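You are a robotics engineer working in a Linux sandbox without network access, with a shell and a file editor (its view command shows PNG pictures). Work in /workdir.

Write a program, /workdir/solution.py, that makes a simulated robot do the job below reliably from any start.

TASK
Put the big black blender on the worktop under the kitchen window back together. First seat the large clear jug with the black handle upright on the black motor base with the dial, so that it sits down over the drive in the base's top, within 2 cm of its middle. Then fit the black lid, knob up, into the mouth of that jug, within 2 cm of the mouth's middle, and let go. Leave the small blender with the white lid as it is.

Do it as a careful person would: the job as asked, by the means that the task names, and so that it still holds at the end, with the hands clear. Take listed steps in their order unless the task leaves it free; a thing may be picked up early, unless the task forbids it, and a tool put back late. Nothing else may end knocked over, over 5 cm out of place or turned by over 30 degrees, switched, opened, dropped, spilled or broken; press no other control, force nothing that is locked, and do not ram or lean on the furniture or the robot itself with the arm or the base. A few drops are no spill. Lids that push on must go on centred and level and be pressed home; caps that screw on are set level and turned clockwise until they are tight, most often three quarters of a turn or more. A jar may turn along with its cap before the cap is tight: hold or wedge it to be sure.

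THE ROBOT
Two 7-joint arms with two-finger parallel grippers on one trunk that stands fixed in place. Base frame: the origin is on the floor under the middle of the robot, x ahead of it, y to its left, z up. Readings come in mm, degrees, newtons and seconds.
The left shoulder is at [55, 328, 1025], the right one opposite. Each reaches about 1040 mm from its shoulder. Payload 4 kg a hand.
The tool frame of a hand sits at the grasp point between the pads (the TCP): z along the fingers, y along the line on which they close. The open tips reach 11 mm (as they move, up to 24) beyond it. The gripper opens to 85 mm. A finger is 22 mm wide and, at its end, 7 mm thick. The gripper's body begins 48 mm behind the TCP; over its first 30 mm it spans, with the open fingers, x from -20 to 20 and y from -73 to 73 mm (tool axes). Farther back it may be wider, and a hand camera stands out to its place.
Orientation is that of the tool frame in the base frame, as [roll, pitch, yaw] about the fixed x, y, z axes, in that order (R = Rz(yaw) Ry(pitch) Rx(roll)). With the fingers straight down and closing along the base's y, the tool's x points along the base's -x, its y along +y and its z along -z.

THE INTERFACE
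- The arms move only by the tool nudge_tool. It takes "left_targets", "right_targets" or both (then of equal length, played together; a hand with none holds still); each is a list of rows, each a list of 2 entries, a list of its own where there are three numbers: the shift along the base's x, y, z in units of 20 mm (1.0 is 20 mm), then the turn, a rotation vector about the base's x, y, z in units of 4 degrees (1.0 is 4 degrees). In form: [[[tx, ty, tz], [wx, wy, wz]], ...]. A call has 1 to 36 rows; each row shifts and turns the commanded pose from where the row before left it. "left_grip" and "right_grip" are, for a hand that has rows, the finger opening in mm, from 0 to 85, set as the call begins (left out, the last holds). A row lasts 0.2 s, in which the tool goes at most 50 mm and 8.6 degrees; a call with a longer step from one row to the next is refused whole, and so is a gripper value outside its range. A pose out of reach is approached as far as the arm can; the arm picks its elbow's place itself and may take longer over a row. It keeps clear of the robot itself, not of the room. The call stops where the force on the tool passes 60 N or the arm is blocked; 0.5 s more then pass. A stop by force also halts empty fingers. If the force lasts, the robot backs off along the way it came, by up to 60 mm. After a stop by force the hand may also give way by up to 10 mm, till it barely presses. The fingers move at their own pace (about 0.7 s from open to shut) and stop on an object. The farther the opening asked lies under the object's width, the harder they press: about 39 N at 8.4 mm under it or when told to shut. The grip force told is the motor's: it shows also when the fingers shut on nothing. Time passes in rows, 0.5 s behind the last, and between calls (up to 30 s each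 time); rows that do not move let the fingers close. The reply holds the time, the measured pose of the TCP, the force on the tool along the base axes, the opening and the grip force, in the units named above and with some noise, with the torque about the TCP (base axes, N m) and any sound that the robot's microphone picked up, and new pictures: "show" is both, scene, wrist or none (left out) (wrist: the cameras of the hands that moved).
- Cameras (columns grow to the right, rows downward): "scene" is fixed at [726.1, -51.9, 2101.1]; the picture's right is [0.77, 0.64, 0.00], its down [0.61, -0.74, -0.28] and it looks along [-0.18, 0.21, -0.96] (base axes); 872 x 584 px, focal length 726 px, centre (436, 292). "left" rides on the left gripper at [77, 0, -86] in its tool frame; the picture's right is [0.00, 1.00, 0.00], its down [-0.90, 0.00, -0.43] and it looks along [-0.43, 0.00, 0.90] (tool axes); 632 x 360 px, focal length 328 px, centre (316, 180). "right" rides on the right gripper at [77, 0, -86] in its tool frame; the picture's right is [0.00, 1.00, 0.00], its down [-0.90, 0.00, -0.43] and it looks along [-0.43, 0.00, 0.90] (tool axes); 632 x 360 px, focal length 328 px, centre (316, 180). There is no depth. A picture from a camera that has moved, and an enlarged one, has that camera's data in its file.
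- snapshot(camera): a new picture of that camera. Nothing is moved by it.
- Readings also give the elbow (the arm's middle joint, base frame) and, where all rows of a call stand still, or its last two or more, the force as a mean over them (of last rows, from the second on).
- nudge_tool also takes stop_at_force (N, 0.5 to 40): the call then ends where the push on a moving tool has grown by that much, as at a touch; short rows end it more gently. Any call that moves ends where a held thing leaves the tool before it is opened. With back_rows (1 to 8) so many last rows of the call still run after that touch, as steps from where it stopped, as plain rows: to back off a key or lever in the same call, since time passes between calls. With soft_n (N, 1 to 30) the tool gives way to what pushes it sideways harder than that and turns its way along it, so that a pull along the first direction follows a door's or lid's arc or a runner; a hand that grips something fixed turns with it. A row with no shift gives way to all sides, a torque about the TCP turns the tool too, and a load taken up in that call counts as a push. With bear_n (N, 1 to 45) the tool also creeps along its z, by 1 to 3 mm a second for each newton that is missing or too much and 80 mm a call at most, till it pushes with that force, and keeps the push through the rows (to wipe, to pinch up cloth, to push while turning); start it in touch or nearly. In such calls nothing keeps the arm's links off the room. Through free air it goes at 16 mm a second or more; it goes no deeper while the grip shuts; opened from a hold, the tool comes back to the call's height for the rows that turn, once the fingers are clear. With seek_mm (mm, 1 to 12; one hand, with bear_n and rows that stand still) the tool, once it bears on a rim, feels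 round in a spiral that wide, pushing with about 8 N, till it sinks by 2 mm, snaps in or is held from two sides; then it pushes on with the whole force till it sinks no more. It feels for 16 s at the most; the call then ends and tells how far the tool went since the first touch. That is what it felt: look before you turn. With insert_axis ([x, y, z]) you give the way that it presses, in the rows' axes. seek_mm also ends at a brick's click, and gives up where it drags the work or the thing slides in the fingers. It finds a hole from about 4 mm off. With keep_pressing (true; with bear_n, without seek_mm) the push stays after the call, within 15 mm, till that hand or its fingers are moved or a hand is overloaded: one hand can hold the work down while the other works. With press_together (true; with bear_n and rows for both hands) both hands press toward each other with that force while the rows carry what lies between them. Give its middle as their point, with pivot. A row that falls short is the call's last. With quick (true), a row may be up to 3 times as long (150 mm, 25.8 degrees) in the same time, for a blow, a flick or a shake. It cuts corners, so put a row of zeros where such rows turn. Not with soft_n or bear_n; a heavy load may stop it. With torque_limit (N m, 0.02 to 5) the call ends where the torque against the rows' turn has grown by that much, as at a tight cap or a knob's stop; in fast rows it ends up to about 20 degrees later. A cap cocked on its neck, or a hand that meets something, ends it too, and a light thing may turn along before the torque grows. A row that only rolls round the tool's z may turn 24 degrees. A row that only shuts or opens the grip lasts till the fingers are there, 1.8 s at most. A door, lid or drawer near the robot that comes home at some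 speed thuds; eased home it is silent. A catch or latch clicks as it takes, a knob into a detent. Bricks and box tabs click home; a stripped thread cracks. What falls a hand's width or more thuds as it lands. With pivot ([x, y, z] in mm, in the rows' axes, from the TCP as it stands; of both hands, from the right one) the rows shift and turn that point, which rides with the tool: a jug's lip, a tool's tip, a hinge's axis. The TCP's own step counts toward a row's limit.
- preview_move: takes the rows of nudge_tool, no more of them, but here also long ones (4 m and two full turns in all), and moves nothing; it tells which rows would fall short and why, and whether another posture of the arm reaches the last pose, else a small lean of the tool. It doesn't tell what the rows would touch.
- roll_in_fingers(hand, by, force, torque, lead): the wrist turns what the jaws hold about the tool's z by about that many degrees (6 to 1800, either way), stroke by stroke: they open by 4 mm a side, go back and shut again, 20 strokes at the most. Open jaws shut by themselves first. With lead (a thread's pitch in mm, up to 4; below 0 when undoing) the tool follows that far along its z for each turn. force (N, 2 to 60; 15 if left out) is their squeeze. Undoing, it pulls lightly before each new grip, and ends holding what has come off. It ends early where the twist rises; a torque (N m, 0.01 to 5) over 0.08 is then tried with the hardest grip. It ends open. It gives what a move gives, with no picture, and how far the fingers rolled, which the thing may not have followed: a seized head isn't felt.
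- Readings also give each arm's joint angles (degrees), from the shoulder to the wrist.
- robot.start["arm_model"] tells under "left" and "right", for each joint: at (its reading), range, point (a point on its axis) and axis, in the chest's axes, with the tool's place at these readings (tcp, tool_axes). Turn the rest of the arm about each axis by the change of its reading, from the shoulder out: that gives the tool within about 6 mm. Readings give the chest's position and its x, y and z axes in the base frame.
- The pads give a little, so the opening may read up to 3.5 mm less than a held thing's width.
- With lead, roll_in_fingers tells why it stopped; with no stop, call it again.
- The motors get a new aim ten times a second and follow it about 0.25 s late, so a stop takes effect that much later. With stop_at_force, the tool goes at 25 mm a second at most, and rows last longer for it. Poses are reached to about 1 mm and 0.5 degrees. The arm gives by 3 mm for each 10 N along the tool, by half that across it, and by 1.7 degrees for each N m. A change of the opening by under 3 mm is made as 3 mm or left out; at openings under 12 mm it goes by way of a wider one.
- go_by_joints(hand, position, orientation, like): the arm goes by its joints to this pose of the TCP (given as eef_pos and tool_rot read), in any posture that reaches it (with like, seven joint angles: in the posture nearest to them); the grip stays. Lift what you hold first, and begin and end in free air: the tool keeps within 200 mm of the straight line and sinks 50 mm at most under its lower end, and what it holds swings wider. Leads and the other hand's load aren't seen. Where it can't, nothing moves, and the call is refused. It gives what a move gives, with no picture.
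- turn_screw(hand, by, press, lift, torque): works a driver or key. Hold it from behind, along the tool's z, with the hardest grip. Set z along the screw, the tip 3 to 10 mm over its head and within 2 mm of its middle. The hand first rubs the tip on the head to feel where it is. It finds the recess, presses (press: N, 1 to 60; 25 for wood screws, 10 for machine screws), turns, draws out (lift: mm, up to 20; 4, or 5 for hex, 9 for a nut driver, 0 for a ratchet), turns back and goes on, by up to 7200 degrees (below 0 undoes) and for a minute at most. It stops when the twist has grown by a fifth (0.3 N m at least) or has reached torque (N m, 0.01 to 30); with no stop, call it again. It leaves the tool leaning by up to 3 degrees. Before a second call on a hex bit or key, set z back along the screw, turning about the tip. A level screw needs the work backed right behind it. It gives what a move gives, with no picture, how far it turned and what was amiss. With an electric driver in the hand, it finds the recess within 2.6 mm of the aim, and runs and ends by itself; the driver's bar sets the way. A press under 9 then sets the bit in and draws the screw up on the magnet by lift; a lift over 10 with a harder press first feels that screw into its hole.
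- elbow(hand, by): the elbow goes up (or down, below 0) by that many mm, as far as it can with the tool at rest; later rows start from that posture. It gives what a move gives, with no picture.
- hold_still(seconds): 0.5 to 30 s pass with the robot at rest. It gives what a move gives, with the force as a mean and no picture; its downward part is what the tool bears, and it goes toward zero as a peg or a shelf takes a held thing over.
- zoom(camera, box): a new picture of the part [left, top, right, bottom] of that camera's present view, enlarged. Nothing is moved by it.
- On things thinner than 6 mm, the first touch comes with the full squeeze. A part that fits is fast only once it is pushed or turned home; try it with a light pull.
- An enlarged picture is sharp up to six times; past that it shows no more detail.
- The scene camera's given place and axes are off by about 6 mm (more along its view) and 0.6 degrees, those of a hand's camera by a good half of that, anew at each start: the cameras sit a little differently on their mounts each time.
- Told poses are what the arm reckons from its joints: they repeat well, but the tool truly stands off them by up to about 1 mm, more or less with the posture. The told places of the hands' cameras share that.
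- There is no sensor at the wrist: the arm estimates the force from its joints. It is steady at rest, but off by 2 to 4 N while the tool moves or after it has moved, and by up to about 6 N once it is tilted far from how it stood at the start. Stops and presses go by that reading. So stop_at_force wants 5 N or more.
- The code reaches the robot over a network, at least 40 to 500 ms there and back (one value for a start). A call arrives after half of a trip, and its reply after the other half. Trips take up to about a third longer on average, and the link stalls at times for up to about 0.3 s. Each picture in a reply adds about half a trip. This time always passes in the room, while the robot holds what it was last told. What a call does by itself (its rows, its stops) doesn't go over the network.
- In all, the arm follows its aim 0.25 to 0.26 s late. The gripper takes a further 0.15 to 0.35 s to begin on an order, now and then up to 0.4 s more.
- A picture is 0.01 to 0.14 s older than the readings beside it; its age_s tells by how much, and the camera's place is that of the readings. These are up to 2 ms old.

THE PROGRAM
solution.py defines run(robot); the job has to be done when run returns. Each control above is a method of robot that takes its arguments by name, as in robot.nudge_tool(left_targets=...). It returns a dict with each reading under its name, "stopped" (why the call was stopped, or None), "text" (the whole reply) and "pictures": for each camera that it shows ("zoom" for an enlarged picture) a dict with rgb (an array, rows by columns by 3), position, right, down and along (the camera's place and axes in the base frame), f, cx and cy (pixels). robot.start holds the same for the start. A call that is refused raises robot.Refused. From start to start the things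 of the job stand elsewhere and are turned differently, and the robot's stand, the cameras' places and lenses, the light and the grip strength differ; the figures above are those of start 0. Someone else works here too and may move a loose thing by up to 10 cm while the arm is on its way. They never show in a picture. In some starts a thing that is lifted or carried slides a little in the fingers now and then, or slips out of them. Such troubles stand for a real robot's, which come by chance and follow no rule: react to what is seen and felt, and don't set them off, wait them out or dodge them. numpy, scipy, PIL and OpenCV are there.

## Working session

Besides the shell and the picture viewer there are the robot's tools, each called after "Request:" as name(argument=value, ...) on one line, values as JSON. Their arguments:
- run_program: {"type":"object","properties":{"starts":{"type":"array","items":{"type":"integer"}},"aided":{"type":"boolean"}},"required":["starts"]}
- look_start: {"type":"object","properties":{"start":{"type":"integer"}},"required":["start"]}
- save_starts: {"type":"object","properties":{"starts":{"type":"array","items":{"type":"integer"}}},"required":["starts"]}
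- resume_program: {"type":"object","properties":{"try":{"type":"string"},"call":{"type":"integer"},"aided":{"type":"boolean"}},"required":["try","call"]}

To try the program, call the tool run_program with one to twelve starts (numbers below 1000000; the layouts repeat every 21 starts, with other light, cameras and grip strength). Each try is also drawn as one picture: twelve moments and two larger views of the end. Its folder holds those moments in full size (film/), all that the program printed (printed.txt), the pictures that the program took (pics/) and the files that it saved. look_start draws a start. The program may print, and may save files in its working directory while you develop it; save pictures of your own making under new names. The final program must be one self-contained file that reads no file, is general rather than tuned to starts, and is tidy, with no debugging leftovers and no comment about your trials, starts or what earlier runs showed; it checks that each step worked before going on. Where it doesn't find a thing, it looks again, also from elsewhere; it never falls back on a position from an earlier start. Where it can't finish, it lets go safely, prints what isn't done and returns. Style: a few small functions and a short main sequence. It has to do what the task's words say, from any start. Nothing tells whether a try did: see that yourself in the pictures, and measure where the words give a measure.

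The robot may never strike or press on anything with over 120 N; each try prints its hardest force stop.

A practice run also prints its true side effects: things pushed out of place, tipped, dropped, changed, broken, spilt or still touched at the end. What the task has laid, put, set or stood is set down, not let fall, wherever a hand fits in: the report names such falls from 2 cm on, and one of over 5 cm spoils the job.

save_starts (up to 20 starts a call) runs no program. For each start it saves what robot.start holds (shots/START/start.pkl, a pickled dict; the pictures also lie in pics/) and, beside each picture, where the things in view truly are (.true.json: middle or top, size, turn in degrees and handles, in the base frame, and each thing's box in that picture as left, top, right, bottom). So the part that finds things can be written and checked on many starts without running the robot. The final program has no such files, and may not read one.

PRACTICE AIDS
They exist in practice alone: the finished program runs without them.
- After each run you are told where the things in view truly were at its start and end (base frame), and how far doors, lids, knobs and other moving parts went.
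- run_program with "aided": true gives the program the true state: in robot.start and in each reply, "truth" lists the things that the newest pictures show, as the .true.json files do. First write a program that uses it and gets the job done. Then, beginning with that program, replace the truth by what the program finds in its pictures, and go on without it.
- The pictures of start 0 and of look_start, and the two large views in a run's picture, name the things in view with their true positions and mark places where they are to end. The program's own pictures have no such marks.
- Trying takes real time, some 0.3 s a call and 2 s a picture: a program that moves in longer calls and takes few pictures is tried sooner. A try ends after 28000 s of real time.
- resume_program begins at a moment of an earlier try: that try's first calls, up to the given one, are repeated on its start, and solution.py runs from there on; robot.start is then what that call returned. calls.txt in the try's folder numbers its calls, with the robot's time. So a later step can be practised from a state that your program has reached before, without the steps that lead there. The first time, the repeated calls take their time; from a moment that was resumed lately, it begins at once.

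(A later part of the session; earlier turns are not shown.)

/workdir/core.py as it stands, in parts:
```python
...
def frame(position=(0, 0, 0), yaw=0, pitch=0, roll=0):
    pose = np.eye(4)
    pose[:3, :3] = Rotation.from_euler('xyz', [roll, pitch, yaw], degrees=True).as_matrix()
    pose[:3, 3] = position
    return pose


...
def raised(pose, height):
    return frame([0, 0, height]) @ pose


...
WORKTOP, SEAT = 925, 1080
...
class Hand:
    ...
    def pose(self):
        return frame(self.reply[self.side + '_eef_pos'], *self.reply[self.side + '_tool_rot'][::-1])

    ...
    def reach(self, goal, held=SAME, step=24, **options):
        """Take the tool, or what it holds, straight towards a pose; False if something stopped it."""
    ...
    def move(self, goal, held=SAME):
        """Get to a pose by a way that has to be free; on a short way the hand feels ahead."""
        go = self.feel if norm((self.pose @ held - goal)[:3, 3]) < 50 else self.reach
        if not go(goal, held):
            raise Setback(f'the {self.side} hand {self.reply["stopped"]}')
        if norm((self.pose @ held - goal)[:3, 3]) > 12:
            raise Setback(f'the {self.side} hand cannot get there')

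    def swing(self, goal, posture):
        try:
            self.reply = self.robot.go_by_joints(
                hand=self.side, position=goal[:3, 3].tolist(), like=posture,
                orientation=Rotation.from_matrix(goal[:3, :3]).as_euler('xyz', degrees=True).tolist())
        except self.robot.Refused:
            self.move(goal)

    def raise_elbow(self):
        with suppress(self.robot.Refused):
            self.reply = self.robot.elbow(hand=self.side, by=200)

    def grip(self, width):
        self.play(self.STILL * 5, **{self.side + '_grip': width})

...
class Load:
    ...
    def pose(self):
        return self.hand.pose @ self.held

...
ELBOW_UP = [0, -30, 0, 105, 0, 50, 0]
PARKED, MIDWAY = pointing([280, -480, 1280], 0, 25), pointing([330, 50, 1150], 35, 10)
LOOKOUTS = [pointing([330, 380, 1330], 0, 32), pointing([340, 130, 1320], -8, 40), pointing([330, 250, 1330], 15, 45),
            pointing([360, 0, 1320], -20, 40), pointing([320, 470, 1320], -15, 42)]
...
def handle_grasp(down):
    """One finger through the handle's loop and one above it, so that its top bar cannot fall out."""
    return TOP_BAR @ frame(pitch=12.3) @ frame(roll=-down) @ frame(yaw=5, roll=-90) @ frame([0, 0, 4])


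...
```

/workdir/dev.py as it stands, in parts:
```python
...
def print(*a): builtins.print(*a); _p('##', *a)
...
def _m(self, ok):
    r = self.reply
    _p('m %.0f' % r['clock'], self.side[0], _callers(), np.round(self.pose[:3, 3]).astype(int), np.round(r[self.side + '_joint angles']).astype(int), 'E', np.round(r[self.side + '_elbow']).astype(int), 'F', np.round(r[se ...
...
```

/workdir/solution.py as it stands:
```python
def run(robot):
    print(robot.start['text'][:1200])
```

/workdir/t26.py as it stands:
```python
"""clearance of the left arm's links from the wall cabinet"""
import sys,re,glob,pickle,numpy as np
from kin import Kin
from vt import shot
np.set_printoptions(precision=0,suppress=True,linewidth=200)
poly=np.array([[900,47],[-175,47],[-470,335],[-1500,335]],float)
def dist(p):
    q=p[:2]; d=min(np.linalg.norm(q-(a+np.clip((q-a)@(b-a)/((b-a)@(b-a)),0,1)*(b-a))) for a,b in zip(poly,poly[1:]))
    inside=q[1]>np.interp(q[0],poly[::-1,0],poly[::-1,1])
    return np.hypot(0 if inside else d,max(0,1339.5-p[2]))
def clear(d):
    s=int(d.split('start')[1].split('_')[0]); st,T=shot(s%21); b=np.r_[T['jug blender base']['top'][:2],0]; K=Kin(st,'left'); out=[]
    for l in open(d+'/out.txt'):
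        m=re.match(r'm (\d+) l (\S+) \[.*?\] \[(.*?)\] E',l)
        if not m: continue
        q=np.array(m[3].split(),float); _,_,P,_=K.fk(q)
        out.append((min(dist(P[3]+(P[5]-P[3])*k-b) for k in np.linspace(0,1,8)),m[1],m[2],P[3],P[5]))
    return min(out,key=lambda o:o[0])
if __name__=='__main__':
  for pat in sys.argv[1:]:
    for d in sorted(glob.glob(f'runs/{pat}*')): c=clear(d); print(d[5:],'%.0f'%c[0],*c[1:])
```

```bash
cd /workdir && cat > ex13.py <<'E'

SCEN = [([564, -97], 0, -1, [67, 26, 1, 78, 96, 71, -2]), ([473, -71], 0, -1, [89, 19, 18, 90, 91, 75, -7]),
        ([478, 36], 0, -1, [-61, -12, -119, 103, 91, 61, -10]), ([522, 94], 0, 5, [-65, -11, -113, 105, 93, 57, -11]),
        ([557, 105], 0, -1, [-63, -8, -103, 108, 104, 45, -18]), ([527, 107], 8, -9, [-50, -32, -60, 108, -18, 6, 93]),
        ([564, 186], 4, 1, [-61, -31, -63, 111, 126, 3, -51]), ([455, 130], 8, -1, [-50, -50, -47, 110, 144, -22, -77])]
def run(robot):
    left = Hand(robot, 'left'); right = Hand(robot, 'right')
    T = {t['name']: t for t in robot.start['truth']}
    x, y, _ = T['jug blender base']['top']
    for hand, station in ((left, LOOKOUTS[0]), (right, PARKED)):
        hand.move(frame([270 - hand.pose[0, 3], 0, 1260 - hand.pose[2, 3]]) @ hand.pose); hand.swing(station, ELBOW_UP)
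    left.grip(20)
    def q(): return ' '.join('%d' % v for v in left.reply['left_joint angles'])
    for k, (p, down, yaw, like) in enumerate(SCEN):
        for top in (150, 215):
            held = inv(handle_grasp(down))
            start = frame(yaw=yaw - 90) @ handle_grasp(down); start[:3, 3] = [min(p[0], x - 210), p[1], 1345]
            left.swing(start, like)
            try:
                for ahead, h in ((-240, 150), (35, top)):
                    left.move(frame([x + ahead, y - 40, SEAT + h], -90), held); left.raise_elbow()
                    if ahead < 0: _m(left, True)
                a = q()
                left.move(frame([x + 35, y - 40, SEAT + 38], -90), held)
                left.move(frame([x + 25, y - 35, SEAT + 18], -90), held)
                left.reach(frame([x, y, SEAT + 4], -90), held, 6)
                builtins.print(k, top, a, '|', q(), '| E', *np.int32(left.reply['left_elbow']), 'SHORT' if 'out of reach' in left.reply['text'] else '')
            except Setback as s: builtins.print(k, top, q(), s)
            left.reach(raised(left.pose, 100)); left.reach(frame([x - 240, y - 120, SEAT + 130], -90), held)
E
cat core.py dev.py ex13.py > solution.py
```

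```text
(no output)
```

Request:
run_program(starts=[1,11,20], aided=true)

```text
start 1: the program ran to its end; ended at 497 s after 167 calls; force stops 0; side effects: none; picture: runs/038_start1/film.png
truly, at the start (base frame, mm): blender jug middle [564.0, 248.0, 1043.0], turned -90.0 degrees; jug blender base top [780.0, 475.0, 1080.0], turned -90.0 degrees; blender lid middle [591.0, 467.0, 946.0], turned -6.0 degrees; jug blender jug mouth top [564.0, 275.0, 1152.0], turned -90.0 degrees; jug blender paddle middle [564.0, 275.0, 943.0], turned to 0.0 degrees (shut 0.0, open 360.0); blender cup middle [710.0, 300.0, 1138.0], turned -90.0 degrees; dishwasher tablet middle [351.0, 622.0, 937.0], turned 1.0 degrees; cup lid middle [710.0, 300.0, 1213.0], turned -90.0 degrees; dishwasher tablet dish middle [368.0, 636.0, 935.0], turned 0.0 degrees; personal blender middle [710.0, 300.0, 1004.0], turned -90.0 degrees; jug blender speed dial middle [678.0, 475.0, 985.0], turned to 0.0 degrees (shut 0.0, open 120.0); paper towel roll middle [720.0, -550.0, 1073.0], turned -90.0 degrees; air fryer heat dial middle [657.0, 5.0, 1189.0], turned to 0.0 degrees (shut 0.0, open 210.0); paper towel stand middle [720.0, -550.0, 1082.0], turned -90.0 degrees; jug blender middle [780.0, 475.0, 1006.0], turned -90.0 degrees
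truly, at the end (base frame, mm): blender jug middle [564.0, 248.0, 1043.0], turned -90.0 degrees; jug blender base top [780.0, 475.0, 1080.0], turned -90.0 degrees; blender lid middle [591.0, 467.0, 946.0], turned -6.0 degrees; jug blender jug mouth top [564.0, 275.0, 1152.0], turned -90.0 degrees; cup lid middle [710.0, 300.0, 1213.0], turned -90.0 degrees; blender cup middle [710.0, 300.0, 1138.0], turned -90.0 degrees; air fryer heat dial middle [657.0, 5.0, 1189.0], turned to 0.0 degrees (shut 0.0, open 210.0)
truly, parts that move: jug blender paddle turns from 0 (shut) to 360 (open) degrees: 0 at the start, 0 to 0 on the way, 0 at the end; jug blender speed dial turns from 0 (shut) to 120 (open) degrees: 0 at the start, 0 to 0 on the way, 0 at the end; air fryer heat dial turns from 0 (shut) to 210 (open) degrees: 0 at the start, 0 to 0 on the way, 0 at the end; air fryer right basket slides from 0 (shut) to 200 (open) mm: 0 at the start, 0 to 0 on the way, 0 at the end; air fryer left basket slides from 0 (shut) to 200 (open) mm: 0 at the start, 0 to 0 on the way, 0 at the end; corner bowl cupboard door turns from 0 (shut) to 105 (open) degrees: 0 at the start, 0 to 0 on the way, 0 at the end
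0 150 19 19 28 69 136 -3 -42 | -20 19 -21 96 169 26 -60 | E 190 384 1420 
0 215 3 20 4 54 17 15 84 | 22 20 36 97 15 -27 76 | E 200 278 1418 
1 150 19 19 29 69 112 -3 -20 | -28 21 -33 96 163 28 -51 | E 191 407 1417 
1 215 -4 20 -9 54 34 16 72 | 32 23 51 98 23 -30 63 | E 209 246 1409 
2 150 -171 -19 -164 68 142 -2 -45 | -138 -39 -97 95 38 -42 27 | E 257 139 1345 
2 215 -13 22 -26 53 54 19 60 | 41 29 69 98 31 -34 45 | E 227 193 1385 
3 150 -174 -19 -168 68 161 -1 -62 | -175 -20 -170 91 174 22 -76 | E 205 299 1418 SHORT
3 215 -169 -21 -156 54 -21 15 115 | -156 -23 -135 95 25 -30 63 | E 209 245 1409 
4 150 -173 -19 -167 68 161 -1 -62 | -175 -20 -170 91 174 22 -76 | E 205 299 1419 SHORT
4 215 -166 -21 -152 54 -27 15 118 | -155 -23 -135 96 24 -30 63 | E 210 244 1409 
5 150 -12 22 -26 58 53 23 60 | 41 25 66 92 52 -21 30 | E 204 214 1402 
5 215 -14 27 -39 40 52 38 72 | -20 18 -24 90 139 14 -31 | E 179 382 1424 
6 150 -160 -21 -145 63 138 -11 -47 | -175 -18 -170 90 175 15 -76 | E 195 301 1422 SHORT
6 215 -169 -22 -157 47 166 -24 -73 | -176 -19 -171 89 174 15 -75 | E 199 303 1422 SHORT
7 150 -162 -22 -147 58 156 -19 -66 | -175 -17 -168 89 175 9 -76 | E 186 301 1426 SHORT
7 215 -166 -25 -146 40 158 -34 -71 | -175 -17 -168 89 174 10 -75 | E 188 302 1424 SHORT

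start 11: the program ran to its end; ended at 554 s after 167 calls; force stops 0; side effects: none; picture: runs/038_start11/film.png
truly, at the start (base frame, mm): blender jug middle [517.0, 31.0, 1043.0], turned -90.0 degrees; jug blender base top [730.0, 525.0, 1080.0], turned -90.0 degrees; blender lid middle [472.0, 504.0, 946.0], turned -166.0 degrees; jug blender jug mouth top [517.0, 58.0, 1152.0], turned -90.0 degrees; personal blender mix button middle [608.0, 350.0, 1000.0], slid to -0.0 (shut 0.0, open 2.0); blender cup middle [660.0, 350.0, 1138.0], turned -90.0 degrees; cup lid middle [660.0, 350.0, 1213.0], turned -90.0 degrees; personal blender middle [660.0, 350.0, 1004.0], turned -90.0 degrees; paper towel roll middle [670.0, -500.0, 1073.0], turned -90.0 degrees; jug blender speed dial middle [628.0, 525.0, 985.0], turned to 0.0 degrees (shut 0.0, open 120.0); jug blender paddle middle [517.0, 58.0, 943.0], turned to 0.0 degrees (shut 0.0, open 360.0); air fryer heat dial middle [607.0, 55.0, 1189.0], turned to 0.0 degrees (shut 0.0, open 210.0); paper towel stand middle [670.0, -500.0, 1082.0], turned -90.0 degrees; dishwasher tablet middle [301.0, 672.0, 937.0], turned 1.0 degrees; air fryer left basket middle [701.0, 151.0, 1002.0], slid to 0.0 (shut 0.0, open 200.0); dishwasher tablet dish middle [318.0, 686.0, 935.0], turned 0.0 degrees
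truly, at the end (base frame, mm): blender jug middle [517.0, 31.0, 1043.0], turned -90.0 degrees; jug blender base top [730.0, 525.0, 1080.0], turned -90.0 degrees; blender lid middle [472.0, 504.0, 946.0], turned -166.0 degrees; jug blender jug mouth top [517.0, 58.0, 1152.0], turned -90.0 degrees; cup lid middle [660.0, 350.0, 1213.0], turned -90.0 degrees; blender cup middle [660.0, 350.0, 1138.0], turned -90.0 degrees; air fryer heat dial middle [607.0, 55.0, 1189.0], turned to 0.0 degrees (shut 0.0, open 210.0); personal blender mix button middle [608.0, 350.0, 1000.0], slid to -0.0 (shut 0.0, open 2.0); paper towel roll middle [670.0, -500.0, 1073.0], turned -90.0 degrees
truly, parts that move: personal blender mix button slides from 0 (shut) to 2 (open) mm: -0 at the start, -0 to -0 on the way, -0 at the end; jug blender speed dial turns from 0 (shut) to 120 (open) degrees: 0 at the start, 0 to 0 on the way, 0 at the end; jug blender paddle turns from 0 (shut) to 360 (open) degrees: 0 at the start, 0 to 0 on the way, 0 at the end; air fryer heat dial turns from 0 (shut) to 210 (open) degrees: 0 at the start, 0 to 0 on the way, 0 at the end; air fryer left basket slides from 0 (shut) to 200 (open) mm: 0 at the start, 0 to 0 on the way, 0 at the end; air fryer right basket slides from 0 (shut) to 200 (open) mm: 0 at the start, 0 to 0 on the way, 0 at the end; corner bowl cupboard door turns from 0 (shut) to 105 (open) degrees: 0 at the start, 0 to 0 on the way, 0 at the end
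0 150 -4 12 1 78 42 -1 59 | 13 13 31 105 24 -32 73 | E 163 312 1433 
0 215 162 -13 168 65 -8 11 113 | 129 -16 136 105 7 -27 106 | E 144 405 1431 
1 150 -6 12 0 77 53 -1 49 | 15 14 35 105 25 -33 71 | E 165 307 1432 
1 215 139 -15 133 66 42 13 72 | 134 -15 142 105 10 -27 101 | E 146 394 1432 
2 150 -23 13 -23 77 110 4 -3 | -60 27 -68 102 162 30 -36 | E 145 497 1400 
2 215 -24 15 -27 63 29 13 80 | 9 13 27 104 24 -31 75 | E 160 320 1433 
3 150 -159 -15 -138 76 82 -14 9 | -147 -24 -113 102 39 -42 45 | E 203 222 1406 
3 215 -30 16 -36 63 42 14 70 | 11 13 29 104 25 -31 72 | E 161 317 1432 
4 150 -155 -16 -132 77 80 -16 9 | -147 -24 -113 103 38 -41 47 | E 201 222 1405 
4 215 -27 15 -33 63 41 13 71 | 11 13 29 105 24 -31 74 | E 161 316 1433 
5 150 -8 13 -4 69 11 15 92 | -3 10 9 99 25 -14 77 | E 140 341 1438 
5 215 -8 15 -5 53 7 27 97 | -3 10 8 99 23 -14 79 | E 139 341 1438 
6 150 0 12 7 74 166 -6 -65 | -49 17 -48 100 168 21 -53 | E 134 429 1427 
6 215 4 13 15 60 166 -19 -67 | -49 18 -49 100 168 21 -53 | E 135 430 1426 
7 150 -160 -15 -139 69 -46 18 139 | -151 -69 -50 97 -138 84 158 | E 406 136 1165 
7 215 -161 -19 -133 52 -40 32 126 | -149 -66 -54 97 -135 81 163 | E 391 125 1185

start 20: the program ran to its end; ended at 437 s after 167 calls; force stops 0; side effects: none; picture: runs/038_start20/film.png
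truly, at the start (base frame, mm): blender jug middle [474.0, 96.0, 1043.0], turned -90.0 degrees; jug blender base top [730.0, 425.0, 1080.0], turned -90.0 degrees; blender lid middle [505.0, 480.0, 946.0], turned 77.0 degrees; jug blender jug mouth top [474.0, 123.0, 1152.0], turned -90.0 degrees; personal blender mix button middle [608.0, 250.0, 1000.0], slid to -0.0 (shut 0.0, open 2.0); blender cup middle [660.0, 250.0, 1138.0], turned -90.0 degrees; jug blender paddle middle [474.0, 123.0, 943.0], turned to 0.0 degrees (shut 0.0, open 360.0); jug blender speed dial middle [628.0, 425.0, 985.0], turned to 0.0 degrees (shut 0.0, open 120.0); cup lid middle [660.0, 250.0, 1213.0], turned -90.0 degrees; dishwasher tablet middle [301.0, 572.0, 937.0], turned 1.0 degrees; dishwasher tablet dish middle [318.0, 586.0, 935.0], turned 0.0 degrees; personal blender middle [660.0, 250.0, 1004.0], turned -90.0 degrees; air fryer left start button middle [614.0, 80.0, 1189.0], slid to -0.0 (shut 0.0, open 2.0); air fryer heat dial middle [607.0, -45.0, 1189.0], turned to 0.0 degrees (shut 0.0, open 210.0); jug blender middle [730.0, 425.0, 1006.0], turned -90.0 degrees; strawberry middle [526.0, 644.0, 944.0], turned -88.0 degrees
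truly, at the end (base frame, mm): blender jug middle [474.0, 96.0, 1043.0], turned -90.0 degrees; jug blender base top [730.0, 425.0, 1080.0], turned -90.0 degrees; blender lid middle [505.0, 480.0, 946.0], turned 77.0 degrees; jug blender jug mouth top [474.0, 123.0, 1152.0], turned -90.0 degrees; cup lid middle [660.0, 250.0, 1213.0], turned -90.0 degrees; air fryer left start button middle [614.0, 80.0, 1189.0], slid to -0.0 (shut 0.0, open 2.0); blender cup middle [660.0, 250.0, 1138.0], turned -90.0 degrees; air fryer heat dial middle [607.0, -45.0, 1189.0], turned to 0.0 degrees (shut 0.0, open 210.0); personal blender mix button middle [608.0, 250.0, 1000.0], slid to -0.0 (shut 0.0, open 2.0)
truly, parts that move: personal blender mix button slides from 0 (shut) to 2 (open) mm: -0 at the start, -0 to -0 on the way, -0 at the end; jug blender paddle turns from 0 (shut) to 360 (open) degrees: 0 at the start, 0 to 0 on the way, 0 at the end; jug blender speed dial turns from 0 (shut) to 120 (open) degrees: 0 at the start, 0 to 0 on the way, 0 at the end; air fryer left start button slides from 0 (shut) to 2 (open) mm: -0 at the start, -0 to -0 on the way, -0 at the end; air fryer heat dial turns from 0 (shut) to 210 (open) degrees: 0 at the start, 0 to 0 on the way, 0 at the end; air fryer right basket slides from 0 (shut) to 200 (open) mm: 0 at the start, 0 to 0 on the way, 0 at the end; corner bowl cupboard door turns from 0 (shut) to 105 (open) degrees: 0 at the start, 0 to 0 on the way, 0 at the end; air fryer left basket slides from 0 (shut) to 200 (open) mm: 0 at the start, 0 to 0 on the way, 0 at the end
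0 150 30 12 29 78 87 6 8 | 1 12 -1 105 163 30 -62 | E 148 332 1435 
0 215 22 13 19 64 35 14 63 | 60 30 86 107 30 -34 43 | E 178 143 1383 
1 150 43 14 47 79 92 1 -1 | 2 12 0 105 164 29 -63 | E 149 331 1435 
1 215 24 13 23 64 27 13 70 | 59 26 81 107 26 -32 52 | E 169 167 1398 
2 150 -136 -18 -124 75 100 -5 -14 | -123 -37 -89 104 36 -39 30 | E 194 107 1355 
2 215 -159 -14 -157 63 16 12 81 | -137 -18 -125 104 12 -28 76 | E 153 225 1422 
3 150 -142 -16 -134 76 104 -1 -14 | -170 -12 -167 105 175 28 -76 | E 147 297 1435 
3 215 -158 -14 -155 63 13 12 82 | -139 -18 -126 104 12 -28 76 | E 153 229 1423 
4 150 -143 -15 -136 76 104 0 -13 | -171 -12 -168 105 175 27 -75 | E 146 299 1436 
4 215 -159 -14 -156 63 14 12 82 | -141 -17 -130 104 10 -27 79 | E 150 238 1426 
5 150 2 13 -10 67 52 24 53 | 0 10 -4 99 139 18 -38 | E 136 334 1439 
5 215 7 15 -3 53 34 31 71 | 64 28 89 101 53 -24 24 | E 159 148 1391 
6 150 -138 -17 -128 72 152 -9 -63 | -162 -11 -158 102 175 20 -77 | E 138 286 1435 
6 215 -146 -18 -135 57 166 -21 -77 | -162 -11 -158 102 173 20 -75 | E 137 287 1436 
7 150 -143 -17 -134 67 171 -16 -80 | -157 -11 -153 99 168 12 -70 | E 132 282 1437 
7 215 -143 -21 -123 51 156 -31 -73 | -160 -11 -157 99 165 12 -67 | E 132 286 1437
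```

```bash
cd /workdir && python3 - <<'E'
import re
for s in (1,11):
    L=[re.sub(r'\s+',' ',l) for l in open(f'runs/038_start{s}/out.txt') if l.startswith('m') and ' l ' in l]
    L=L[2:]
    n=len(L)//16
    for k in (11,13,15):
        print(s,k//2)
        for l in L[k*n:k*n+8]: print('   ',re.sub(r'^m \d+ l run| F .*','',l))
E
python3 t26.py 038
```

```text
1 5
     [ 528 107 1345] [-52 -33 -60 106 -14 8 88] E [ -93 150 1373]
     [ 544 347 1442] [-24 -19 -16 97 -9 18 107] E [ -68 280 1423]
     [ 544 348 1442] [-24 -19 -16 97 -9 18 107] E [ -68 279 1422]
     [ 544 348 1442] [-24 -19 -16 97 -9 18 107] E [ -68 279 1422]
     [ 818 348 1508] [-17 28 -47 41 60 40 71] E [ 246 393 1397]
     [ 818 347 1507] [-14 27 -39 41 53 38 73] E [ 241 382 1401]
     [ 819 347 1328] [ -1 20 -5 80 111 11 -8] E [ 205 339 1420]
     [ 808 353 1310] [ -7 20 -12 84 123 14 -18] E [ 200 353 1421]
1 6
     [ 564 186 1345] [-64 -35 -62 109 118 -2 -46] E [ -55 112 1366]
     [ 544 348 1441] [-41 -22 -24 102 126 -16 -32] E [ -63 232 1415]
     [ 544 348 1441] [-25 -20 -16 102 158 -10 -61] E [ -73 275 1420]
     [ 544 348 1441] [-25 -20 -16 102 158 -10 -61] E [ -73 275 1420]
     [ 818 348 1509] [-157 -27 -127 47 134 -29 -57] E [ 233 239 1398]
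     [ 818 348 1508] [-170 -23 -157 48 167 -24 -73] E [ 219 284 1412]
     [ 819 347 1330] [-175 -20 -171 83 168 11 -69] E [ 206 300 1419]
     [ 809 352 1309] [-176 -20 -172 88 174 15 -74] E [ 203 303 1420]
1 7
     [ 544 269 1421] [-52 -27 -41 99 149 -18 -64] E [ -65 179 1397]
     [ 454 130 1343] [-50 -50 -47 109 150 -23 -82] E [-154 87 1294]
     [ 454 130 1343] [-50 -50 -47 109 150 -23 -82] E [-154 87 1294]
     [ 544 347 1442] [-36 -20 -22 98 149 -20 -54] E [ -63 246 1418]
     [ 543 347 1442] [-37 -20 -23 98 149 -19 -54] E [ -63 245 1418]
     [ 543 347 1442] [-37 -20 -23 98 149 -19 -54] E [ -63 245 1418]
     [ 819 347 1507] [-158 -30 -120 40 132 -39 -62] E [ 252 235 1387]
     [ 819 347 1508] [-166 -26 -146 40 158 -34 -72] E [ 237 270 1402]
11 5
     [ 520 107 1345] [-50 -34 -59 107 -11 9 86] E [-100 154 1372]
     [ 494 398 1441] [ -7 -25 3 102 -9 20 113] E [-114 314 1408]
     [ 494 397 1441] [ -8 -25 3 102 -9 20 113] E [-114 313 1408]
     [ 494 397 1441] [ -8 -25 3 102 -9 20 113] E [-114 313 1408]
     [ 768 398 1507] [-8 16 -6 54 7 28 97] E [ 170 352 1430]
     [ 768 398 1506] [-8 15 -6 54 7 28 97] E [ 169 352 1431]
     [ 770 397 1329] [ 7 14 15 89 13 -6 86] E [ 159 323 1434]
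     [ 759 403 1309] [ 8 13 17 94 13 -10 87] E [ 156 323 1435]
11 6
     [ 521 186 1345] [-58 -41 -52 112 119 -9 -48] E [ -95 95 1338]
     [ 493 397 1442] [-26 -25 -4 106 124 -21 -25] E [-104 255 1405]
     [ 493 397 1442] [-26 -25 -4 106 124 -20 -25] E [-104 254 1405]
     [ 493 397 1442] [-26 -25 -4 106 124 -20 -25] E [-104 254 1405]
     [ 769 397 1506] [ 5 14 15 60 166 -20 -68] E [ 163 327 1433]
     [ 769 397 1506] [ 5 14 15 60 166 -20 -68] E [ 162 327 1433]
     [ 769 398 1330] [-21 15 -21 92 160 15 -53] E [ 159 374 1431]
     [ 759 402 1309] [-25 15 -25 96 164 19 -56] E [ 156 382 1431]
11 7
     [ 495 317 1421] [-124 -55 -15 105 -106 101 156] E [ 249 40 1264]
     [ 454 130 1345] [-107 -78 -3 109 -97 99 135] E [ 174 -65 1115]
     [ 454 130 1345] [-107 -78 -3 109 -97 99 135] E [ 174 -65 1115]
     [ 495 398 1441] [-127 -44 -24 101 -105 96 165] E [ 230 92 1328]
     [ 495 398 1441] [-52 -26 -15 102 -65 37 160] E [ -59 186 1402]
     [ 495 398 1441] [-52 -26 -15 102 -65 37 160] E [ -59 186 1402]
     [ 769 397 1507] [-152 -24 -111 52 -60 39 134] E [ 211 235 1406]
     [ 768 398 1507] [-161 -19 -133 53 -40 33 126] E [ 188 269 1421]
038_start1 203 110 run [ 164.  376. 1430.] [ 476.  365. 1393.]
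038_start11 202 298 run [ 128.  331. 1440.] [ 426.  417. 1388.]
038_start20 183 253 run [ 151.  577. 1354.] [ 185.  276. 1440.]
```

```bash
cd /workdir && python3 - <<'E'
s=open('ex13.py').read()
s=s.replace("for top in (150, 215):","for top in (150,):")
s=s.replace("""                a = q()
                left.move(frame([x + 35, y - 40, SEAT + 38], -90), held)
""","""                a = q(); tw = -12 if left.reply['left_joint angles'][4] > 60 else 0
                left.reach(frame([x + 35, y - 40, SEAT + top], tw - 90), held)
                left.move(frame([x + 35, y - 40, SEAT + 38], tw - 90), held); _m(left, True)
""")
s=s.replace("builtins.print(k, top, a,","builtins.print(k, a,")
s=s.replace("[-50, -50, -47, 110, 144, -22, -77])]","[-50, -50, -47, 110, 144, -22, -77]),\n ([566, 189], 0, 0, [-53, -21, -68, 115, 123, 21, -43]), ([439, 211], 12, 3, [-22, -35, -38, 113, 31, 26, 51])]")
open('ex13.py','w').write(s)
E
cat core.py dev.py ex13.py > solution.py
```

```text
(no output)
```

Request:
run_program(starts=[1,11,20,4,2], aided=true)

```text
start 1: the program ran to its end; ended at 352 s after 116 calls; force stops 0; side effects: none; picture: runs/039_start1/film.png
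truly, at the start (base frame, mm): blender jug middle [564.0, 248.0, 1043.0], turned -90.0 degrees; jug blender base top [780.0, 475.0, 1080.0], turned -90.0 degrees; blender lid middle [591.0, 467.0, 946.0], turned -6.0 degrees; jug blender jug mouth top [564.0, 275.0, 1152.0], turned -90.0 degrees; jug blender paddle middle [564.0, 275.0, 943.0], turned to 0.0 degrees (shut 0.0, open 360.0); blender cup middle [710.0, 300.0, 1138.0], turned -90.0 degrees; dishwasher tablet middle [351.0, 622.0, 937.0], turned 1.0 degrees; cup lid middle [710.0, 300.0, 1213.0], turned -90.0 degrees; dishwasher tablet dish middle [368.0, 636.0, 935.0], turned 0.0 degrees; personal blender middle [710.0, 300.0, 1004.0], turned -90.0 degrees; jug blender speed dial middle [678.0, 475.0, 985.0], turned to 0.0 degrees (shut 0.0, open 120.0); paper towel roll middle [720.0, -550.0, 1073.0], turned -90.0 degrees; air fryer heat dial middle [657.0, 5.0, 1189.0], turned to 0.0 degrees (shut 0.0, open 210.0); paper towel stand middle [720.0, -550.0, 1082.0], turned -90.0 degrees; jug blender middle [780.0, 475.0, 1006.0], turned -90.0 degrees
truly, at the end (base frame, mm): blender jug middle [564.0, 248.0, 1043.0], turned -90.0 degrees; jug blender base top [780.0, 475.0, 1080.0], turned -90.0 degrees; blender lid middle [591.0, 467.0, 946.0], turned -6.0 degrees; jug blender jug mouth top [564.0, 275.0, 1152.0], turned -90.0 degrees; cup lid middle [710.0, 300.0, 1213.0], turned -90.0 degrees; blender cup middle [710.0, 300.0, 1138.0], turned -90.0 degrees; air fryer heat dial middle [657.0, 5.0, 1189.0], turned to 0.0 degrees (shut 0.0, open 210.0)
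truly, parts that move: jug blender paddle turns from 0 (shut) to 360 (open) degrees: 0 at the start, 0 to 0 on the way, 0 at the end; jug blender speed dial turns from 0 (shut) to 120 (open) degrees: 0 at the start, 0 to 0 on the way, 0 at the end; air fryer heat dial turns from 0 (shut) to 210 (open) degrees: 0 at the start, 0 to 0 on the way, 0 at the end; air fryer right basket slides from 0 (shut) to 200 (open) mm: 0 at the start, 0 to 0 on the way, 0 at the end; air fryer left basket slides from 0 (shut) to 200 (open) mm: 0 at the start, 0 to 0 on the way, 0 at the end; corner bowl cupboard door turns from 0 (shut) to 105 (open) degrees: 0 at the start, 0 to 0 on the way, 0 at the end
0 19 19 28 69 136 -3 -42 | -48 36 -72 95 147 39 -13 | E 217 519 1365 
1 23 20 35 69 107 -5 -16 | 24 20 40 97 18 -28 72 | E 202 273 1417 
2 -173 -19 -166 68 152 -1 -53 | -137 -44 -91 95 39 -45 20 | E 272 122 1322 
3 -175 -19 -169 68 166 -1 -67 | -138 -45 -90 95 39 -47 19 | E 277 119 1317 
4 -172 -19 -166 68 155 -1 -58 | -138 -45 -89 95 39 -47 18 | E 280 116 1314 
5 -12 22 -26 58 52 23 60 | 41 24 65 92 52 -21 31 | E 204 217 1404 
6 -159 -22 -144 63 141 -13 -52 | -146 -26 -120 93 40 -26 43 | E 212 212 1400 
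7 -1 20 -6 58 33 20 71 | 30 19 47 92 40 -14 49 | E 191 260 1419 
8 -17 21 -30 67 92 15 20 | 7 18 16 97 5 -26 92 | E 194 317 1422 
9 0 21 -6 53 27 28 79 | 18 16 28 88 43 -4 52 | E 180 297 1426

start 11: the program ran to its end; ended at 362 s after 116 calls; force stops 0; side effects: none; picture: runs/039_start11/film.png
truly, at the start (base frame, mm): blender jug middle [517.0, 31.0, 1043.0], turned -90.0 degrees; jug blender base top [730.0, 525.0, 1080.0], turned -90.0 degrees; blender lid middle [472.0, 504.0, 946.0], turned -166.0 degrees; jug blender jug mouth top [517.0, 58.0, 1152.0], turned -90.0 degrees; personal blender mix button middle [608.0, 350.0, 1000.0], slid to -0.0 (shut 0.0, open 2.0); blender cup middle [660.0, 350.0, 1138.0], turned -90.0 degrees; cup lid middle [660.0, 350.0, 1213.0], turned -90.0 degrees; personal blender middle [660.0, 350.0, 1004.0], turned -90.0 degrees; paper towel roll middle [670.0, -500.0, 1073.0], turned -90.0 degrees; jug blender speed dial middle [628.0, 525.0, 985.0], turned to 0.0 degrees (shut 0.0, open 120.0); jug blender paddle middle [517.0, 58.0, 943.0], turned to 0.0 degrees (shut 0.0, open 360.0); air fryer heat dial middle [607.0, 55.0, 1189.0], turned to 0.0 degrees (shut 0.0, open 210.0); paper towel stand middle [670.0, -500.0, 1082.0], turned -90.0 degrees; dishwasher tablet middle [301.0, 672.0, 937.0], turned 1.0 degrees; air fryer left basket middle [701.0, 151.0, 1002.0], slid to 0.0 (shut 0.0, open 200.0); dishwasher tablet dish middle [318.0, 686.0, 935.0], turned 0.0 degrees
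truly, at the end (base frame, mm): blender jug middle [517.0, 31.0, 1043.0], turned -90.0 degrees; jug blender base top [730.0, 525.0, 1080.0], turned -90.0 degrees; blender lid middle [472.0, 504.0, 946.0], turned -166.0 degrees; jug blender jug mouth top [517.0, 58.0, 1152.0], turned -90.0 degrees; cup lid middle [660.0, 350.0, 1213.0], turned -90.0 degrees; blender cup middle [660.0, 350.0, 1138.0], turned -90.0 degrees; air fryer heat dial middle [607.0, 55.0, 1189.0], turned to 0.0 degrees (shut 0.0, open 210.0); personal blender mix button middle [608.0, 350.0, 1000.0], slid to -0.0 (shut 0.0, open 2.0); paper towel roll middle [670.0, -500.0, 1073.0], turned -90.0 degrees
truly, parts that move: personal blender mix button slides from 0 (shut) to 2 (open) mm: -0 at the start, -0 to -0 on the way, -0 at the end; jug blender speed dial turns from 0 (shut) to 120 (open) degrees: 0 at the start, 0 to 0 on the way, 0 at the end; jug blender paddle turns from 0 (shut) to 360 (open) degrees: 0 at the start, 0 to 0 on the way, 0 at the end; air fryer heat dial turns from 0 (shut) to 210 (open) degrees: 0 at the start, 0 to 0 on the way, 0 at the end; air fryer left basket slides from 0 (shut) to 200 (open) mm: 0 at the start, 0 to 0 on the way, 0 at the end; air fryer right basket slides from 0 (shut) to 200 (open) mm: 0 at the start, 0 to 0 on the way, 0 at the end; corner bowl cupboard door turns from 0 (shut) to 105 (open) degrees: 0 at the start, 0 to 0 on the way, 0 at the end
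0 -6 12 0 78 52 -1 50 | 16 14 36 105 26 -32 70 | E 164 305 1431 
1 -5 12 0 78 54 -1 48 | 19 14 40 105 28 -33 68 | E 165 301 1431 
2 -156 -16 -133 77 79 -16 10 | -147 -23 -114 102 38 -41 46 | E 200 224 1408 
3 -159 -15 -138 76 81 -14 10 | -148 -22 -116 102 38 -40 48 | E 196 229 1410 
4 -175 -12 -161 77 83 -8 14 | -148 -23 -114 102 38 -41 47 | E 199 227 1409 
5 -6 12 -2 69 10 14 92 | 1 10 15 99 27 -15 74 | E 140 333 1438 
6 0 12 7 74 167 -6 -66 | -64 33 -81 100 141 31 -9 | E 149 537 1380 
7 -154 -17 -130 68 -52 21 142 | -149 -66 -55 97 -135 81 163 | E 389 126 1190 
8 149 -12 151 78 131 2 -23 | 110 -35 94 106 152 35 -17 | E 155 549 1371 
9 14 14 26 65 -13 22 110 | -21 11 -14 95 -5 -5 111 | E 131 363 1438

start 20: the program ran to its end; ended at 317 s after 116 calls; force stops 0; side effects: none; picture: runs/039_start20/film.png
truly, at the start (base frame, mm): blender jug middle [474.0, 96.0, 1043.0], turned -90.0 degrees; jug blender base top [730.0, 425.0, 1080.0], turned -90.0 degrees; blender lid middle [505.0, 480.0, 946.0], turned 77.0 degrees; jug blender jug mouth top [474.0, 123.0, 1152.0], turned -90.0 degrees; personal blender mix button middle [608.0, 250.0, 1000.0], slid to -0.0 (shut 0.0, open 2.0); blender cup middle [660.0, 250.0, 1138.0], turned -90.0 degrees; jug blender paddle middle [474.0, 123.0, 943.0], turned to 0.0 degrees (shut 0.0, open 360.0); jug blender speed dial middle [628.0, 425.0, 985.0], turned to 0.0 degrees (shut 0.0, open 120.0); cup lid middle [660.0, 250.0, 1213.0], turned -90.0 degrees; dishwasher tablet middle [301.0, 572.0, 937.0], turned 1.0 degrees; dishwasher tablet dish middle [318.0, 586.0, 935.0], turned 0.0 degrees; personal blender middle [660.0, 250.0, 1004.0], turned -90.0 degrees; air fryer left start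 button middle [614.0, 80.0, 1189.0], slid to -0.0 (shut 0.0, open 2.0); air fryer heat dial middle [607.0, -45.0, 1189.0], turned to 0.0 degrees (shut 0.0, open 210.0); jug blender middle [730.0, 425.0, 1006.0], turned -90.0 degrees; strawberry middle [526.0, 644.0, 944.0], turned -88.0 degrees
truly, at the end (base frame, mm): blender jug middle [474.0, 96.0, 1043.0], turned -90.0 degrees; jug blender base top [730.0, 425.0, 1080.0], turned -90.0 degrees; blender lid middle [505.0, 480.0, 946.0], turned 77.0 degrees; jug blender jug mouth top [474.0, 123.0, 1152.0], turned -90.0 degrees; cup lid middle [660.0, 250.0, 1213.0], turned -90.0 degrees; air fryer left start button middle [614.0, 80.0, 1189.0], slid to -0.0 (shut 0.0, open 2.0); blender cup middle [660.0, 250.0, 1138.0], turned -90.0 degrees; air fryer heat dial middle [607.0, -45.0, 1189.0], turned to 0.0 degrees (shut 0.0, open 210.0); personal blender mix button middle [608.0, 250.0, 1000.0], slid to -0.0 (shut 0.0, open 2.0)
truly, parts that move: personal blender mix button slides from 0 (shut) to 2 (open) mm: -0 at the start, -0 to -0 on the way, -0 at the end; jug blender paddle turns from 0 (shut) to 360 (open) degrees: 0 at the start, 0 to 0 on the way, 0 at the end; jug blender speed dial turns from 0 (shut) to 120 (open) degrees: 0 at the start, 0 to 0 on the way, 0 at the end; air fryer left start button slides from 0 (shut) to 2 (open) mm: -0 at the start, -0 to -0 on the way, -0 at the end; air fryer heat dial turns from 0 (shut) to 210 (open) degrees: 0 at the start, 0 to 0 on the way, 0 at the end; air fryer right basket slides from 0 (shut) to 200 (open) mm: 0 at the start, 0 to 0 on the way, 0 at the end; corner bowl cupboard door turns from 0 (shut) to 105 (open) degrees: 0 at the start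, 0 to 0 on the way, 0 at the end; air fryer left basket slides from 0 (shut) to 200 (open) mm: 0 at the start, 0 to 0 on the way, 0 at the end
0 33 13 33 78 84 5 10 | -44 23 -64 104 146 39 -27 | E 172 450 1412 
1 43 14 47 79 94 1 -2 | 59 25 79 107 24 -32 55 | E 166 173 1401 
2 -142 -16 -134 76 102 -1 -12 | -123 -36 -90 104 35 -38 33 | E 193 110 1357 
3 -141 -16 -132 76 108 -2 -18 | -124 -33 -94 104 33 -36 38 | E 184 126 1371 
4 -144 -15 -138 76 111 0 -19 | -125 -32 -96 103 32 -35 40 | E 181 136 1378 
5 1 14 -11 68 55 23 51 | -1 10 -7 99 135 17 -34 | E 134 337 1439 
6 -138 -18 -127 72 152 -9 -64 | -122 -39 -84 101 47 -38 18 | E 198 93 1344 
7 -4 14 -19 67 60 25 48 | 47 13 53 101 -1 -12 93 | E 135 259 1432 
8 -142 -16 -134 76 124 -1 -34 | -123 -36 -91 104 35 -38 33 | E 192 109 1358 
9 -7 16 -26 62 53 33 58 | -2 10 -8 95 110 15 -9 | E 132 338 1439

start 4: the program ran to its end; ended at 331 s after 116 calls; force stops 0; side effects: none; picture: runs/039_start4/film.png
truly, at the start (base frame, mm): blender jug middle [544.0, -7.0, 1043.0], turned -90.0 degrees; jug blender base top [830.0, 425.0, 1080.0], turned -90.0 degrees; blender lid middle [584.0, 303.0, 946.0], turned 13.0 degrees; jug blender jug mouth top [544.0, 20.0, 1152.0], turned -90.0 degrees; dishwasher tablet middle [401.0, 572.0, 937.0], turned 1.0 degrees; dishwasher tablet dish middle [418.0, 586.0, 935.0], turned 0.0 degrees; air fryer right start button middle [714.0, -170.0, 1189.0], slid to -0.0 (shut 0.0, open 2.0); jug blender speed dial middle [728.0, 425.0, 985.0], turned to 0.0 degrees (shut 0.0, open 120.0); cup lid middle [760.0, 250.0, 1213.0], turned -90.0 degrees; jug blender paddle middle [544.0, 20.0, 943.0], turned to 0.0 degrees (shut 0.0, open 360.0); personal blender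 middle [760.0, 250.0, 1004.0], turned -90.0 degrees; air fryer left start button middle [714.0, 80.0, 1189.0], slid to -0.0 (shut 0.0, open 2.0); strawberry middle [626.0, 644.0, 944.0], turned -88.0 degrees; air fryer heat dial middle [707.0, -45.0, 1189.0], turned to 0.0 degrees (shut 0.0, open 210.0)
truly, at the end (base frame, mm): blender jug middle [544.0, -7.0, 1043.0], turned -90.0 degrees; jug blender base top [830.0, 425.0, 1080.0], turned -90.0 degrees; blender lid middle [584.0, 303.0, 946.0], turned 13.0 degrees; jug blender jug mouth top [544.0, 20.0, 1152.0], turned -90.0 degrees; cup lid middle [760.0, 250.0, 1213.0], turned -90.0 degrees; air fryer left start button middle [714.0, 80.0, 1189.0], slid to -0.0 (shut 0.0, open 2.0); air fryer heat dial middle [707.0, -45.0, 1189.0], turned to 0.0 degrees (shut 0.0, open 210.0)
truly, parts that move: air fryer right start button slides from 0 (shut) to 2 (open) mm: -0 at the start, -0 to -0 on the way, -0 at the end; jug blender speed dial turns from 0 (shut) to 120 (open) degrees: 0 at the start, 0 to 0 on the way, 0 at the end; jug blender paddle turns from 0 (shut) to 360 (open) degrees: 0 at the start, 0 to 0 on the way, 0 at the end; air fryer left start button slides from 0 (shut) to 2 (open) mm: -0 at the start, -0 to -0 on the way, -0 at the end; air fryer heat dial turns from 0 (shut) to 210 (open) degrees: 0 at the start, 0 to 0 on the way, 0 at the end; air fryer right basket slides from 0 (shut) to 200 (open) mm: 0 at the start, 0 to 0 on the way, 0 at the end; air fryer left basket slides from 0 (shut) to 200 (open) mm: 0 at the start, 0 to 0 on the way, 0 at the end; corner bowl cupboard door turns from 0 (shut) to 105 (open) degrees: 0 at the start, 0 to 0 on the way, 0 at the end
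0 8 26 3 56 61 12 40 | 23 26 31 88 1 -22 87 | E 236 262 1400 
1 8 27 4 56 59 11 41 | 44 39 73 88 33 -29 33 | E 261 148 1347 
2 -162 -28 -152 55 167 -7 -78 | -137 -52 -89 86 39 -39 8 | E 299 91 1276 
3 -158 -29 -144 55 144 -8 -59 | -137 -51 -89 86 39 -39 9 | E 297 92 1278 
4 -158 -29 -145 55 149 -7 -63 | -137 -52 -88 86 39 -39 8 | E 300 92 1276 
5 -164 -30 -156 44 0 23 91 | -166 -24 -159 81 0 -7 94 | E 225 271 1407 
6 -159 -30 -145 50 161 -15 -76 | -137 -52 -85 83 50 -40 -2 | E 301 90 1273 
7 -161 -31 -147 44 167 -24 -81 | -145 -32 -122 80 59 -15 18 | E 239 186 1377 
8 -156 -30 -138 54 135 -10 -53 | -146 -34 -122 85 27 -25 48 | E 249 184 1370 
9 -1 33 -27 36 53 39 68 | 8 22 6 78 89 9 10 | E 222 312 1412

start 2: the program ran to its end; ended at 336 s after 110 calls; force stops 0; side effects: none; picture: runs/039_start2/film.png
truly, at the start (base frame, mm): blender jug middle [436.0, 271.0, 1043.0], turned -90.0 degrees; jug blender base top [680.0, 425.0, 1080.0], turned -90.0 degrees; blender lid middle [450.0, 488.0, 946.0], turned 89.0 degrees; jug blender jug mouth top [436.0, 298.0, 1152.0], turned -90.0 degrees; jug blender paddle middle [436.0, 298.0, 943.0], turned to 0.0 degrees (shut 0.0, open 360.0); dishwasher tablet middle [251.0, 572.0, 937.0], turned 1.0 degrees; dishwasher tablet dish middle [268.0, 586.0, 935.0], turned 0.0 degrees; jug blender speed dial middle [578.0, 425.0, 985.0], turned to 0.0 degrees (shut 0.0, open 120.0); strawberry middle [476.0, 644.0, 944.0], turned -88.0 degrees; strawberry middle [517.0, 643.0, 944.0], turned -93.0 degrees; blender cup middle [610.0, 250.0, 1138.0], turned -90.0 degrees; strawberry dish middle [500.0, 660.0, 936.0], turned -90.0 degrees; cup lid middle [610.0, 250.0, 1213.0], turned -90.0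 degrees; strawberry middle [476.0, 695.0, 944.0], turned -89.0 degrees; personal blender middle [610.0, 250.0, 1004.0], turned -90.0 degrees; air fryer heat dial middle [557.0, -45.0, 1189.0], turned to 0.0 degrees (shut 0.0, open 210.0)
truly, at the end (base frame, mm): blender jug middle [436.0, 271.0, 1043.0], turned -90.0 degrees; jug blender base top [680.0, 425.0, 1080.0], turned -90.0 degrees; blender lid middle [450.0, 488.0, 946.0], turned 89.0 degrees; jug blender jug mouth top [436.0, 298.0, 1152.0], turned -90.0 degrees; cup lid middle [610.0, 250.0, 1213.0], turned -90.0 degrees; blender cup middle [610.0, 250.0, 1138.0], turned -90.0 degrees; air fryer heat dial middle [557.0, -45.0, 1189.0], turned to 0.0 degrees (shut 0.0, open 210.0); paper towel roll middle [620.0, -600.0, 1073.0], turned -90.0 degrees; air fryer right start button middle [564.0, -170.0, 1189.0], slid to -0.0 (shut 0.0, open 2.0)
truly, parts that move: jug blender paddle turns from 0 (shut) to 360 (open) degrees: 0 at the start, 0 to 0 on the way, 0 at the end; jug blender speed dial turns from 0 (shut) to 120 (open) degrees: 0 at the start, 0 to 0 on the way, 0 at the end; air fryer heat dial turns from 0 (shut) to 210 (open) degrees: 0 at the start, 0 to 0 on the way, 0 at the end; air fryer right basket slides from 0 (shut) to 200 (open) mm: 0 at the start, 0 to 0 on the way, 0 at the end; corner bowl cupboard door turns from 0 (shut) to 105 (open) degrees: 0 at the start, 0 to 0 on the way, 0 at the end; air fryer left basket slides from 0 (shut) to 200 (open) mm: 0 at the start, 0 to 0 on the way, 0 at the end; air fryer right start button slides from 0 (shut) to 2 (open) mm: -0 at the start, -0 to -0 on the way, -0 at the end
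0 39 5 34 86 97 10 1 | -52 15 -67 111 149 37 -37 | E 118 419 1431 
1 125 -12 103 87 104 26 10 | 115 -30 85 115 140 50 -13 | E 158 515 1389 
2 150 -171 -3 -173 88 136 3 -34 the left hand cannot get there
3 150 -173 -4 -174 88 140 3 -38 the left hand cannot get there
4 150 -175 -4 -176 90 167 5 -65 the left hand cannot get there
5 -8 7 -22 76 60 24 45 | 6 3 1 107 -39 -18 139 | E 87 333 1445 
6 1 6 -9 81 74 18 29 | -15 5 -21 110 -27 -25 129 | E 94 345 1443 
7 13 6 3 77 53 21 48 | 10 3 6 107 142 17 -41 | E 86 331 1445 
8 -6 6 -18 85 100 16 3 | -55 17 -72 112 147 39 -33 | E 119 432 1428 
9 12 7 1 72 41 27 61 | 17 2 12 104 118 13 -18 | E 83 329 1444
```

```bash
cd /workdir && grep -n -B5 -A3 '!!' runs/039_start2/out.txt | sed -E 's/ +/ /g; s/ F \[.*//' | cut -c1-170 | head -36; python3 t26.py 039
```

```text
39-m 107 l run [ 444 297 1442] [-126 31 -170 111 88 50 24] E [ -82 492 1386]
40-m 111 l run [ 718 299 1443] [-136 -8 -134 84 102 4 -6] E [ 95 273 1441]
41-elbow clock: 112.1
42-m 112 l run [ 718 299 1443] [-136 -8 -134 84 102 4 -6] E [ 95 273 1441]
43-m 115 l run [ 711 298 1442] [-170 -4 -171 87 133 3 -32] E [ 88 307 1444]
44:!! left hand out of reach, approached as far as the arm can: row 2 (row 2: the arm can't take that pose from this posture; short by 8.0 mm and 6.0 degrees)
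45-m 116 l run [ 709 297 1438] [-172 -4 -174 88 136 3 -34] E [ 86 308 1445]
46:!! left hand out of reach, approached as far as the arm can: row 1 (row 1: joint 1, 3 at its end (1 is at the shoulder); short by 17.0 mm and 1.0 degrees)
47-m 118 l run [ 710 297 1537] [-124 -14 -107 66 134 -22 -48] E [ 109 235 1432]
48-m 122 l run [ 444 218 1421] [-42 -44 -32 111 134 -16 -55] E [-161 139 1328]
49-m 127 l run [ 470 94 1345] [ -49 -7 -109 107 91 69 -9] E [ 11 294 1441]
--
53-m 133 l run [ 444 298 1441] [-122 31 -168 111 90 53 23] E [ -69 505 1386]
54-m 137 l run [ 719 298 1442] [-133 -9 -131 84 105 3 -9] E [ 96 268 1440]
55-elbow clock: 137.8
56-m 138 l run [ 719 298 1442] [-133 -9 -132 84 106 4 -10] E [ 96 269 1440]
57-m 140 l run [ 712 298 1442] [-170 -4 -171 87 137 3 -35] E [ 88 307 1444]
58:!! left hand out of reach, approached as far as the arm can: row 2 (row 2: the arm can't take that pose from this posture; short by 8.0 mm and 6.0 degrees)
59-m 141 l run [ 712 298 1437] [-173 -4 -175 88 140 4 -38] E [ 88 308 1444]
60:!! left hand out of reach, approached as far as the arm can: row 1 (row 1: joint 1, 3 at its end (1 is at the shoulder); short by 17.0 mm and 1.0 degrees)
61-m 143 l run [ 712 296 1536] [-127 -13 -112 66 138 -20 -49] E [ 108 243 1434]
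62-m 148 l run [ 443 218 1424] [-42 -43 -31 111 135 -17 -56] E [-162 141 1328]
63-m 154 l run [ 470 105 1345] [ -34 9 -108 112 103 82 -7] E [ 103 376 1441]
--
67-m 161 l run [ 443 297 1441] [-125 31 -170 111 88 51 24] E [ -79 495 1386]
68-m 164 l run [ 719 298 1442] [-136 -9 -134 84 104 4 -8] E [ 97 271 1440]
69-elbow clock: 165.1
70-m 165 l run [ 719 297 1442] [-136 -8 -134 84 104 4 -8] E [ 96 272 1440]
71-m 167 l run [ 712 299 1443] [-172 -4 -173 87 144 3 -42] E [ 88 308 1444]
72:!! left hand out of reach, approached as far as the arm can: row 2 (row 2: joint 3 at its end (1 is at the shoulder); short by 5.0 mm and 4.0 degrees)
73-m 170 l run [ 711 298 1428] [-175 -4 -176 90 168 5 -66] E [ 88 310 1445]
74:!! left hand out of reach, approached as far as the arm can: row 1 (row 1: joint 1, 3, 5 at its end (1 is at the shoulder); short by 9.0 mm and 1.0 degrees)
75-m 172 l run [ 712 298 1528] [-139 -8 -132 69 155 -15 -60] E [ 99 275 1440]
76-m 176 l run [ 443 217 1421] [-39 -42 -32 111 146 -14 -66] E [-167 154 1333]
77-m 185 l run [ 470 107 1344] [-41 -39 -51 110 -12 13 86] E [-147 161 1350]
039_start1 172 124 run [ 263.  189. 1366.] [ 496.  388. 1432.]
039_start11 172 150 run [ 177.  275. 1426.] [ 445.  439. 1431.]
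039_start2 157 104 run [ 179.  571. 1349.] [ 137.  272. 1436.]
039_start20 171 167 run [ 153.  221. 1421.] [ 443.  343. 1436.]
039_start4 172 114 run [ 309.  134. 1302.] [ 544.  342. 1325.]
```

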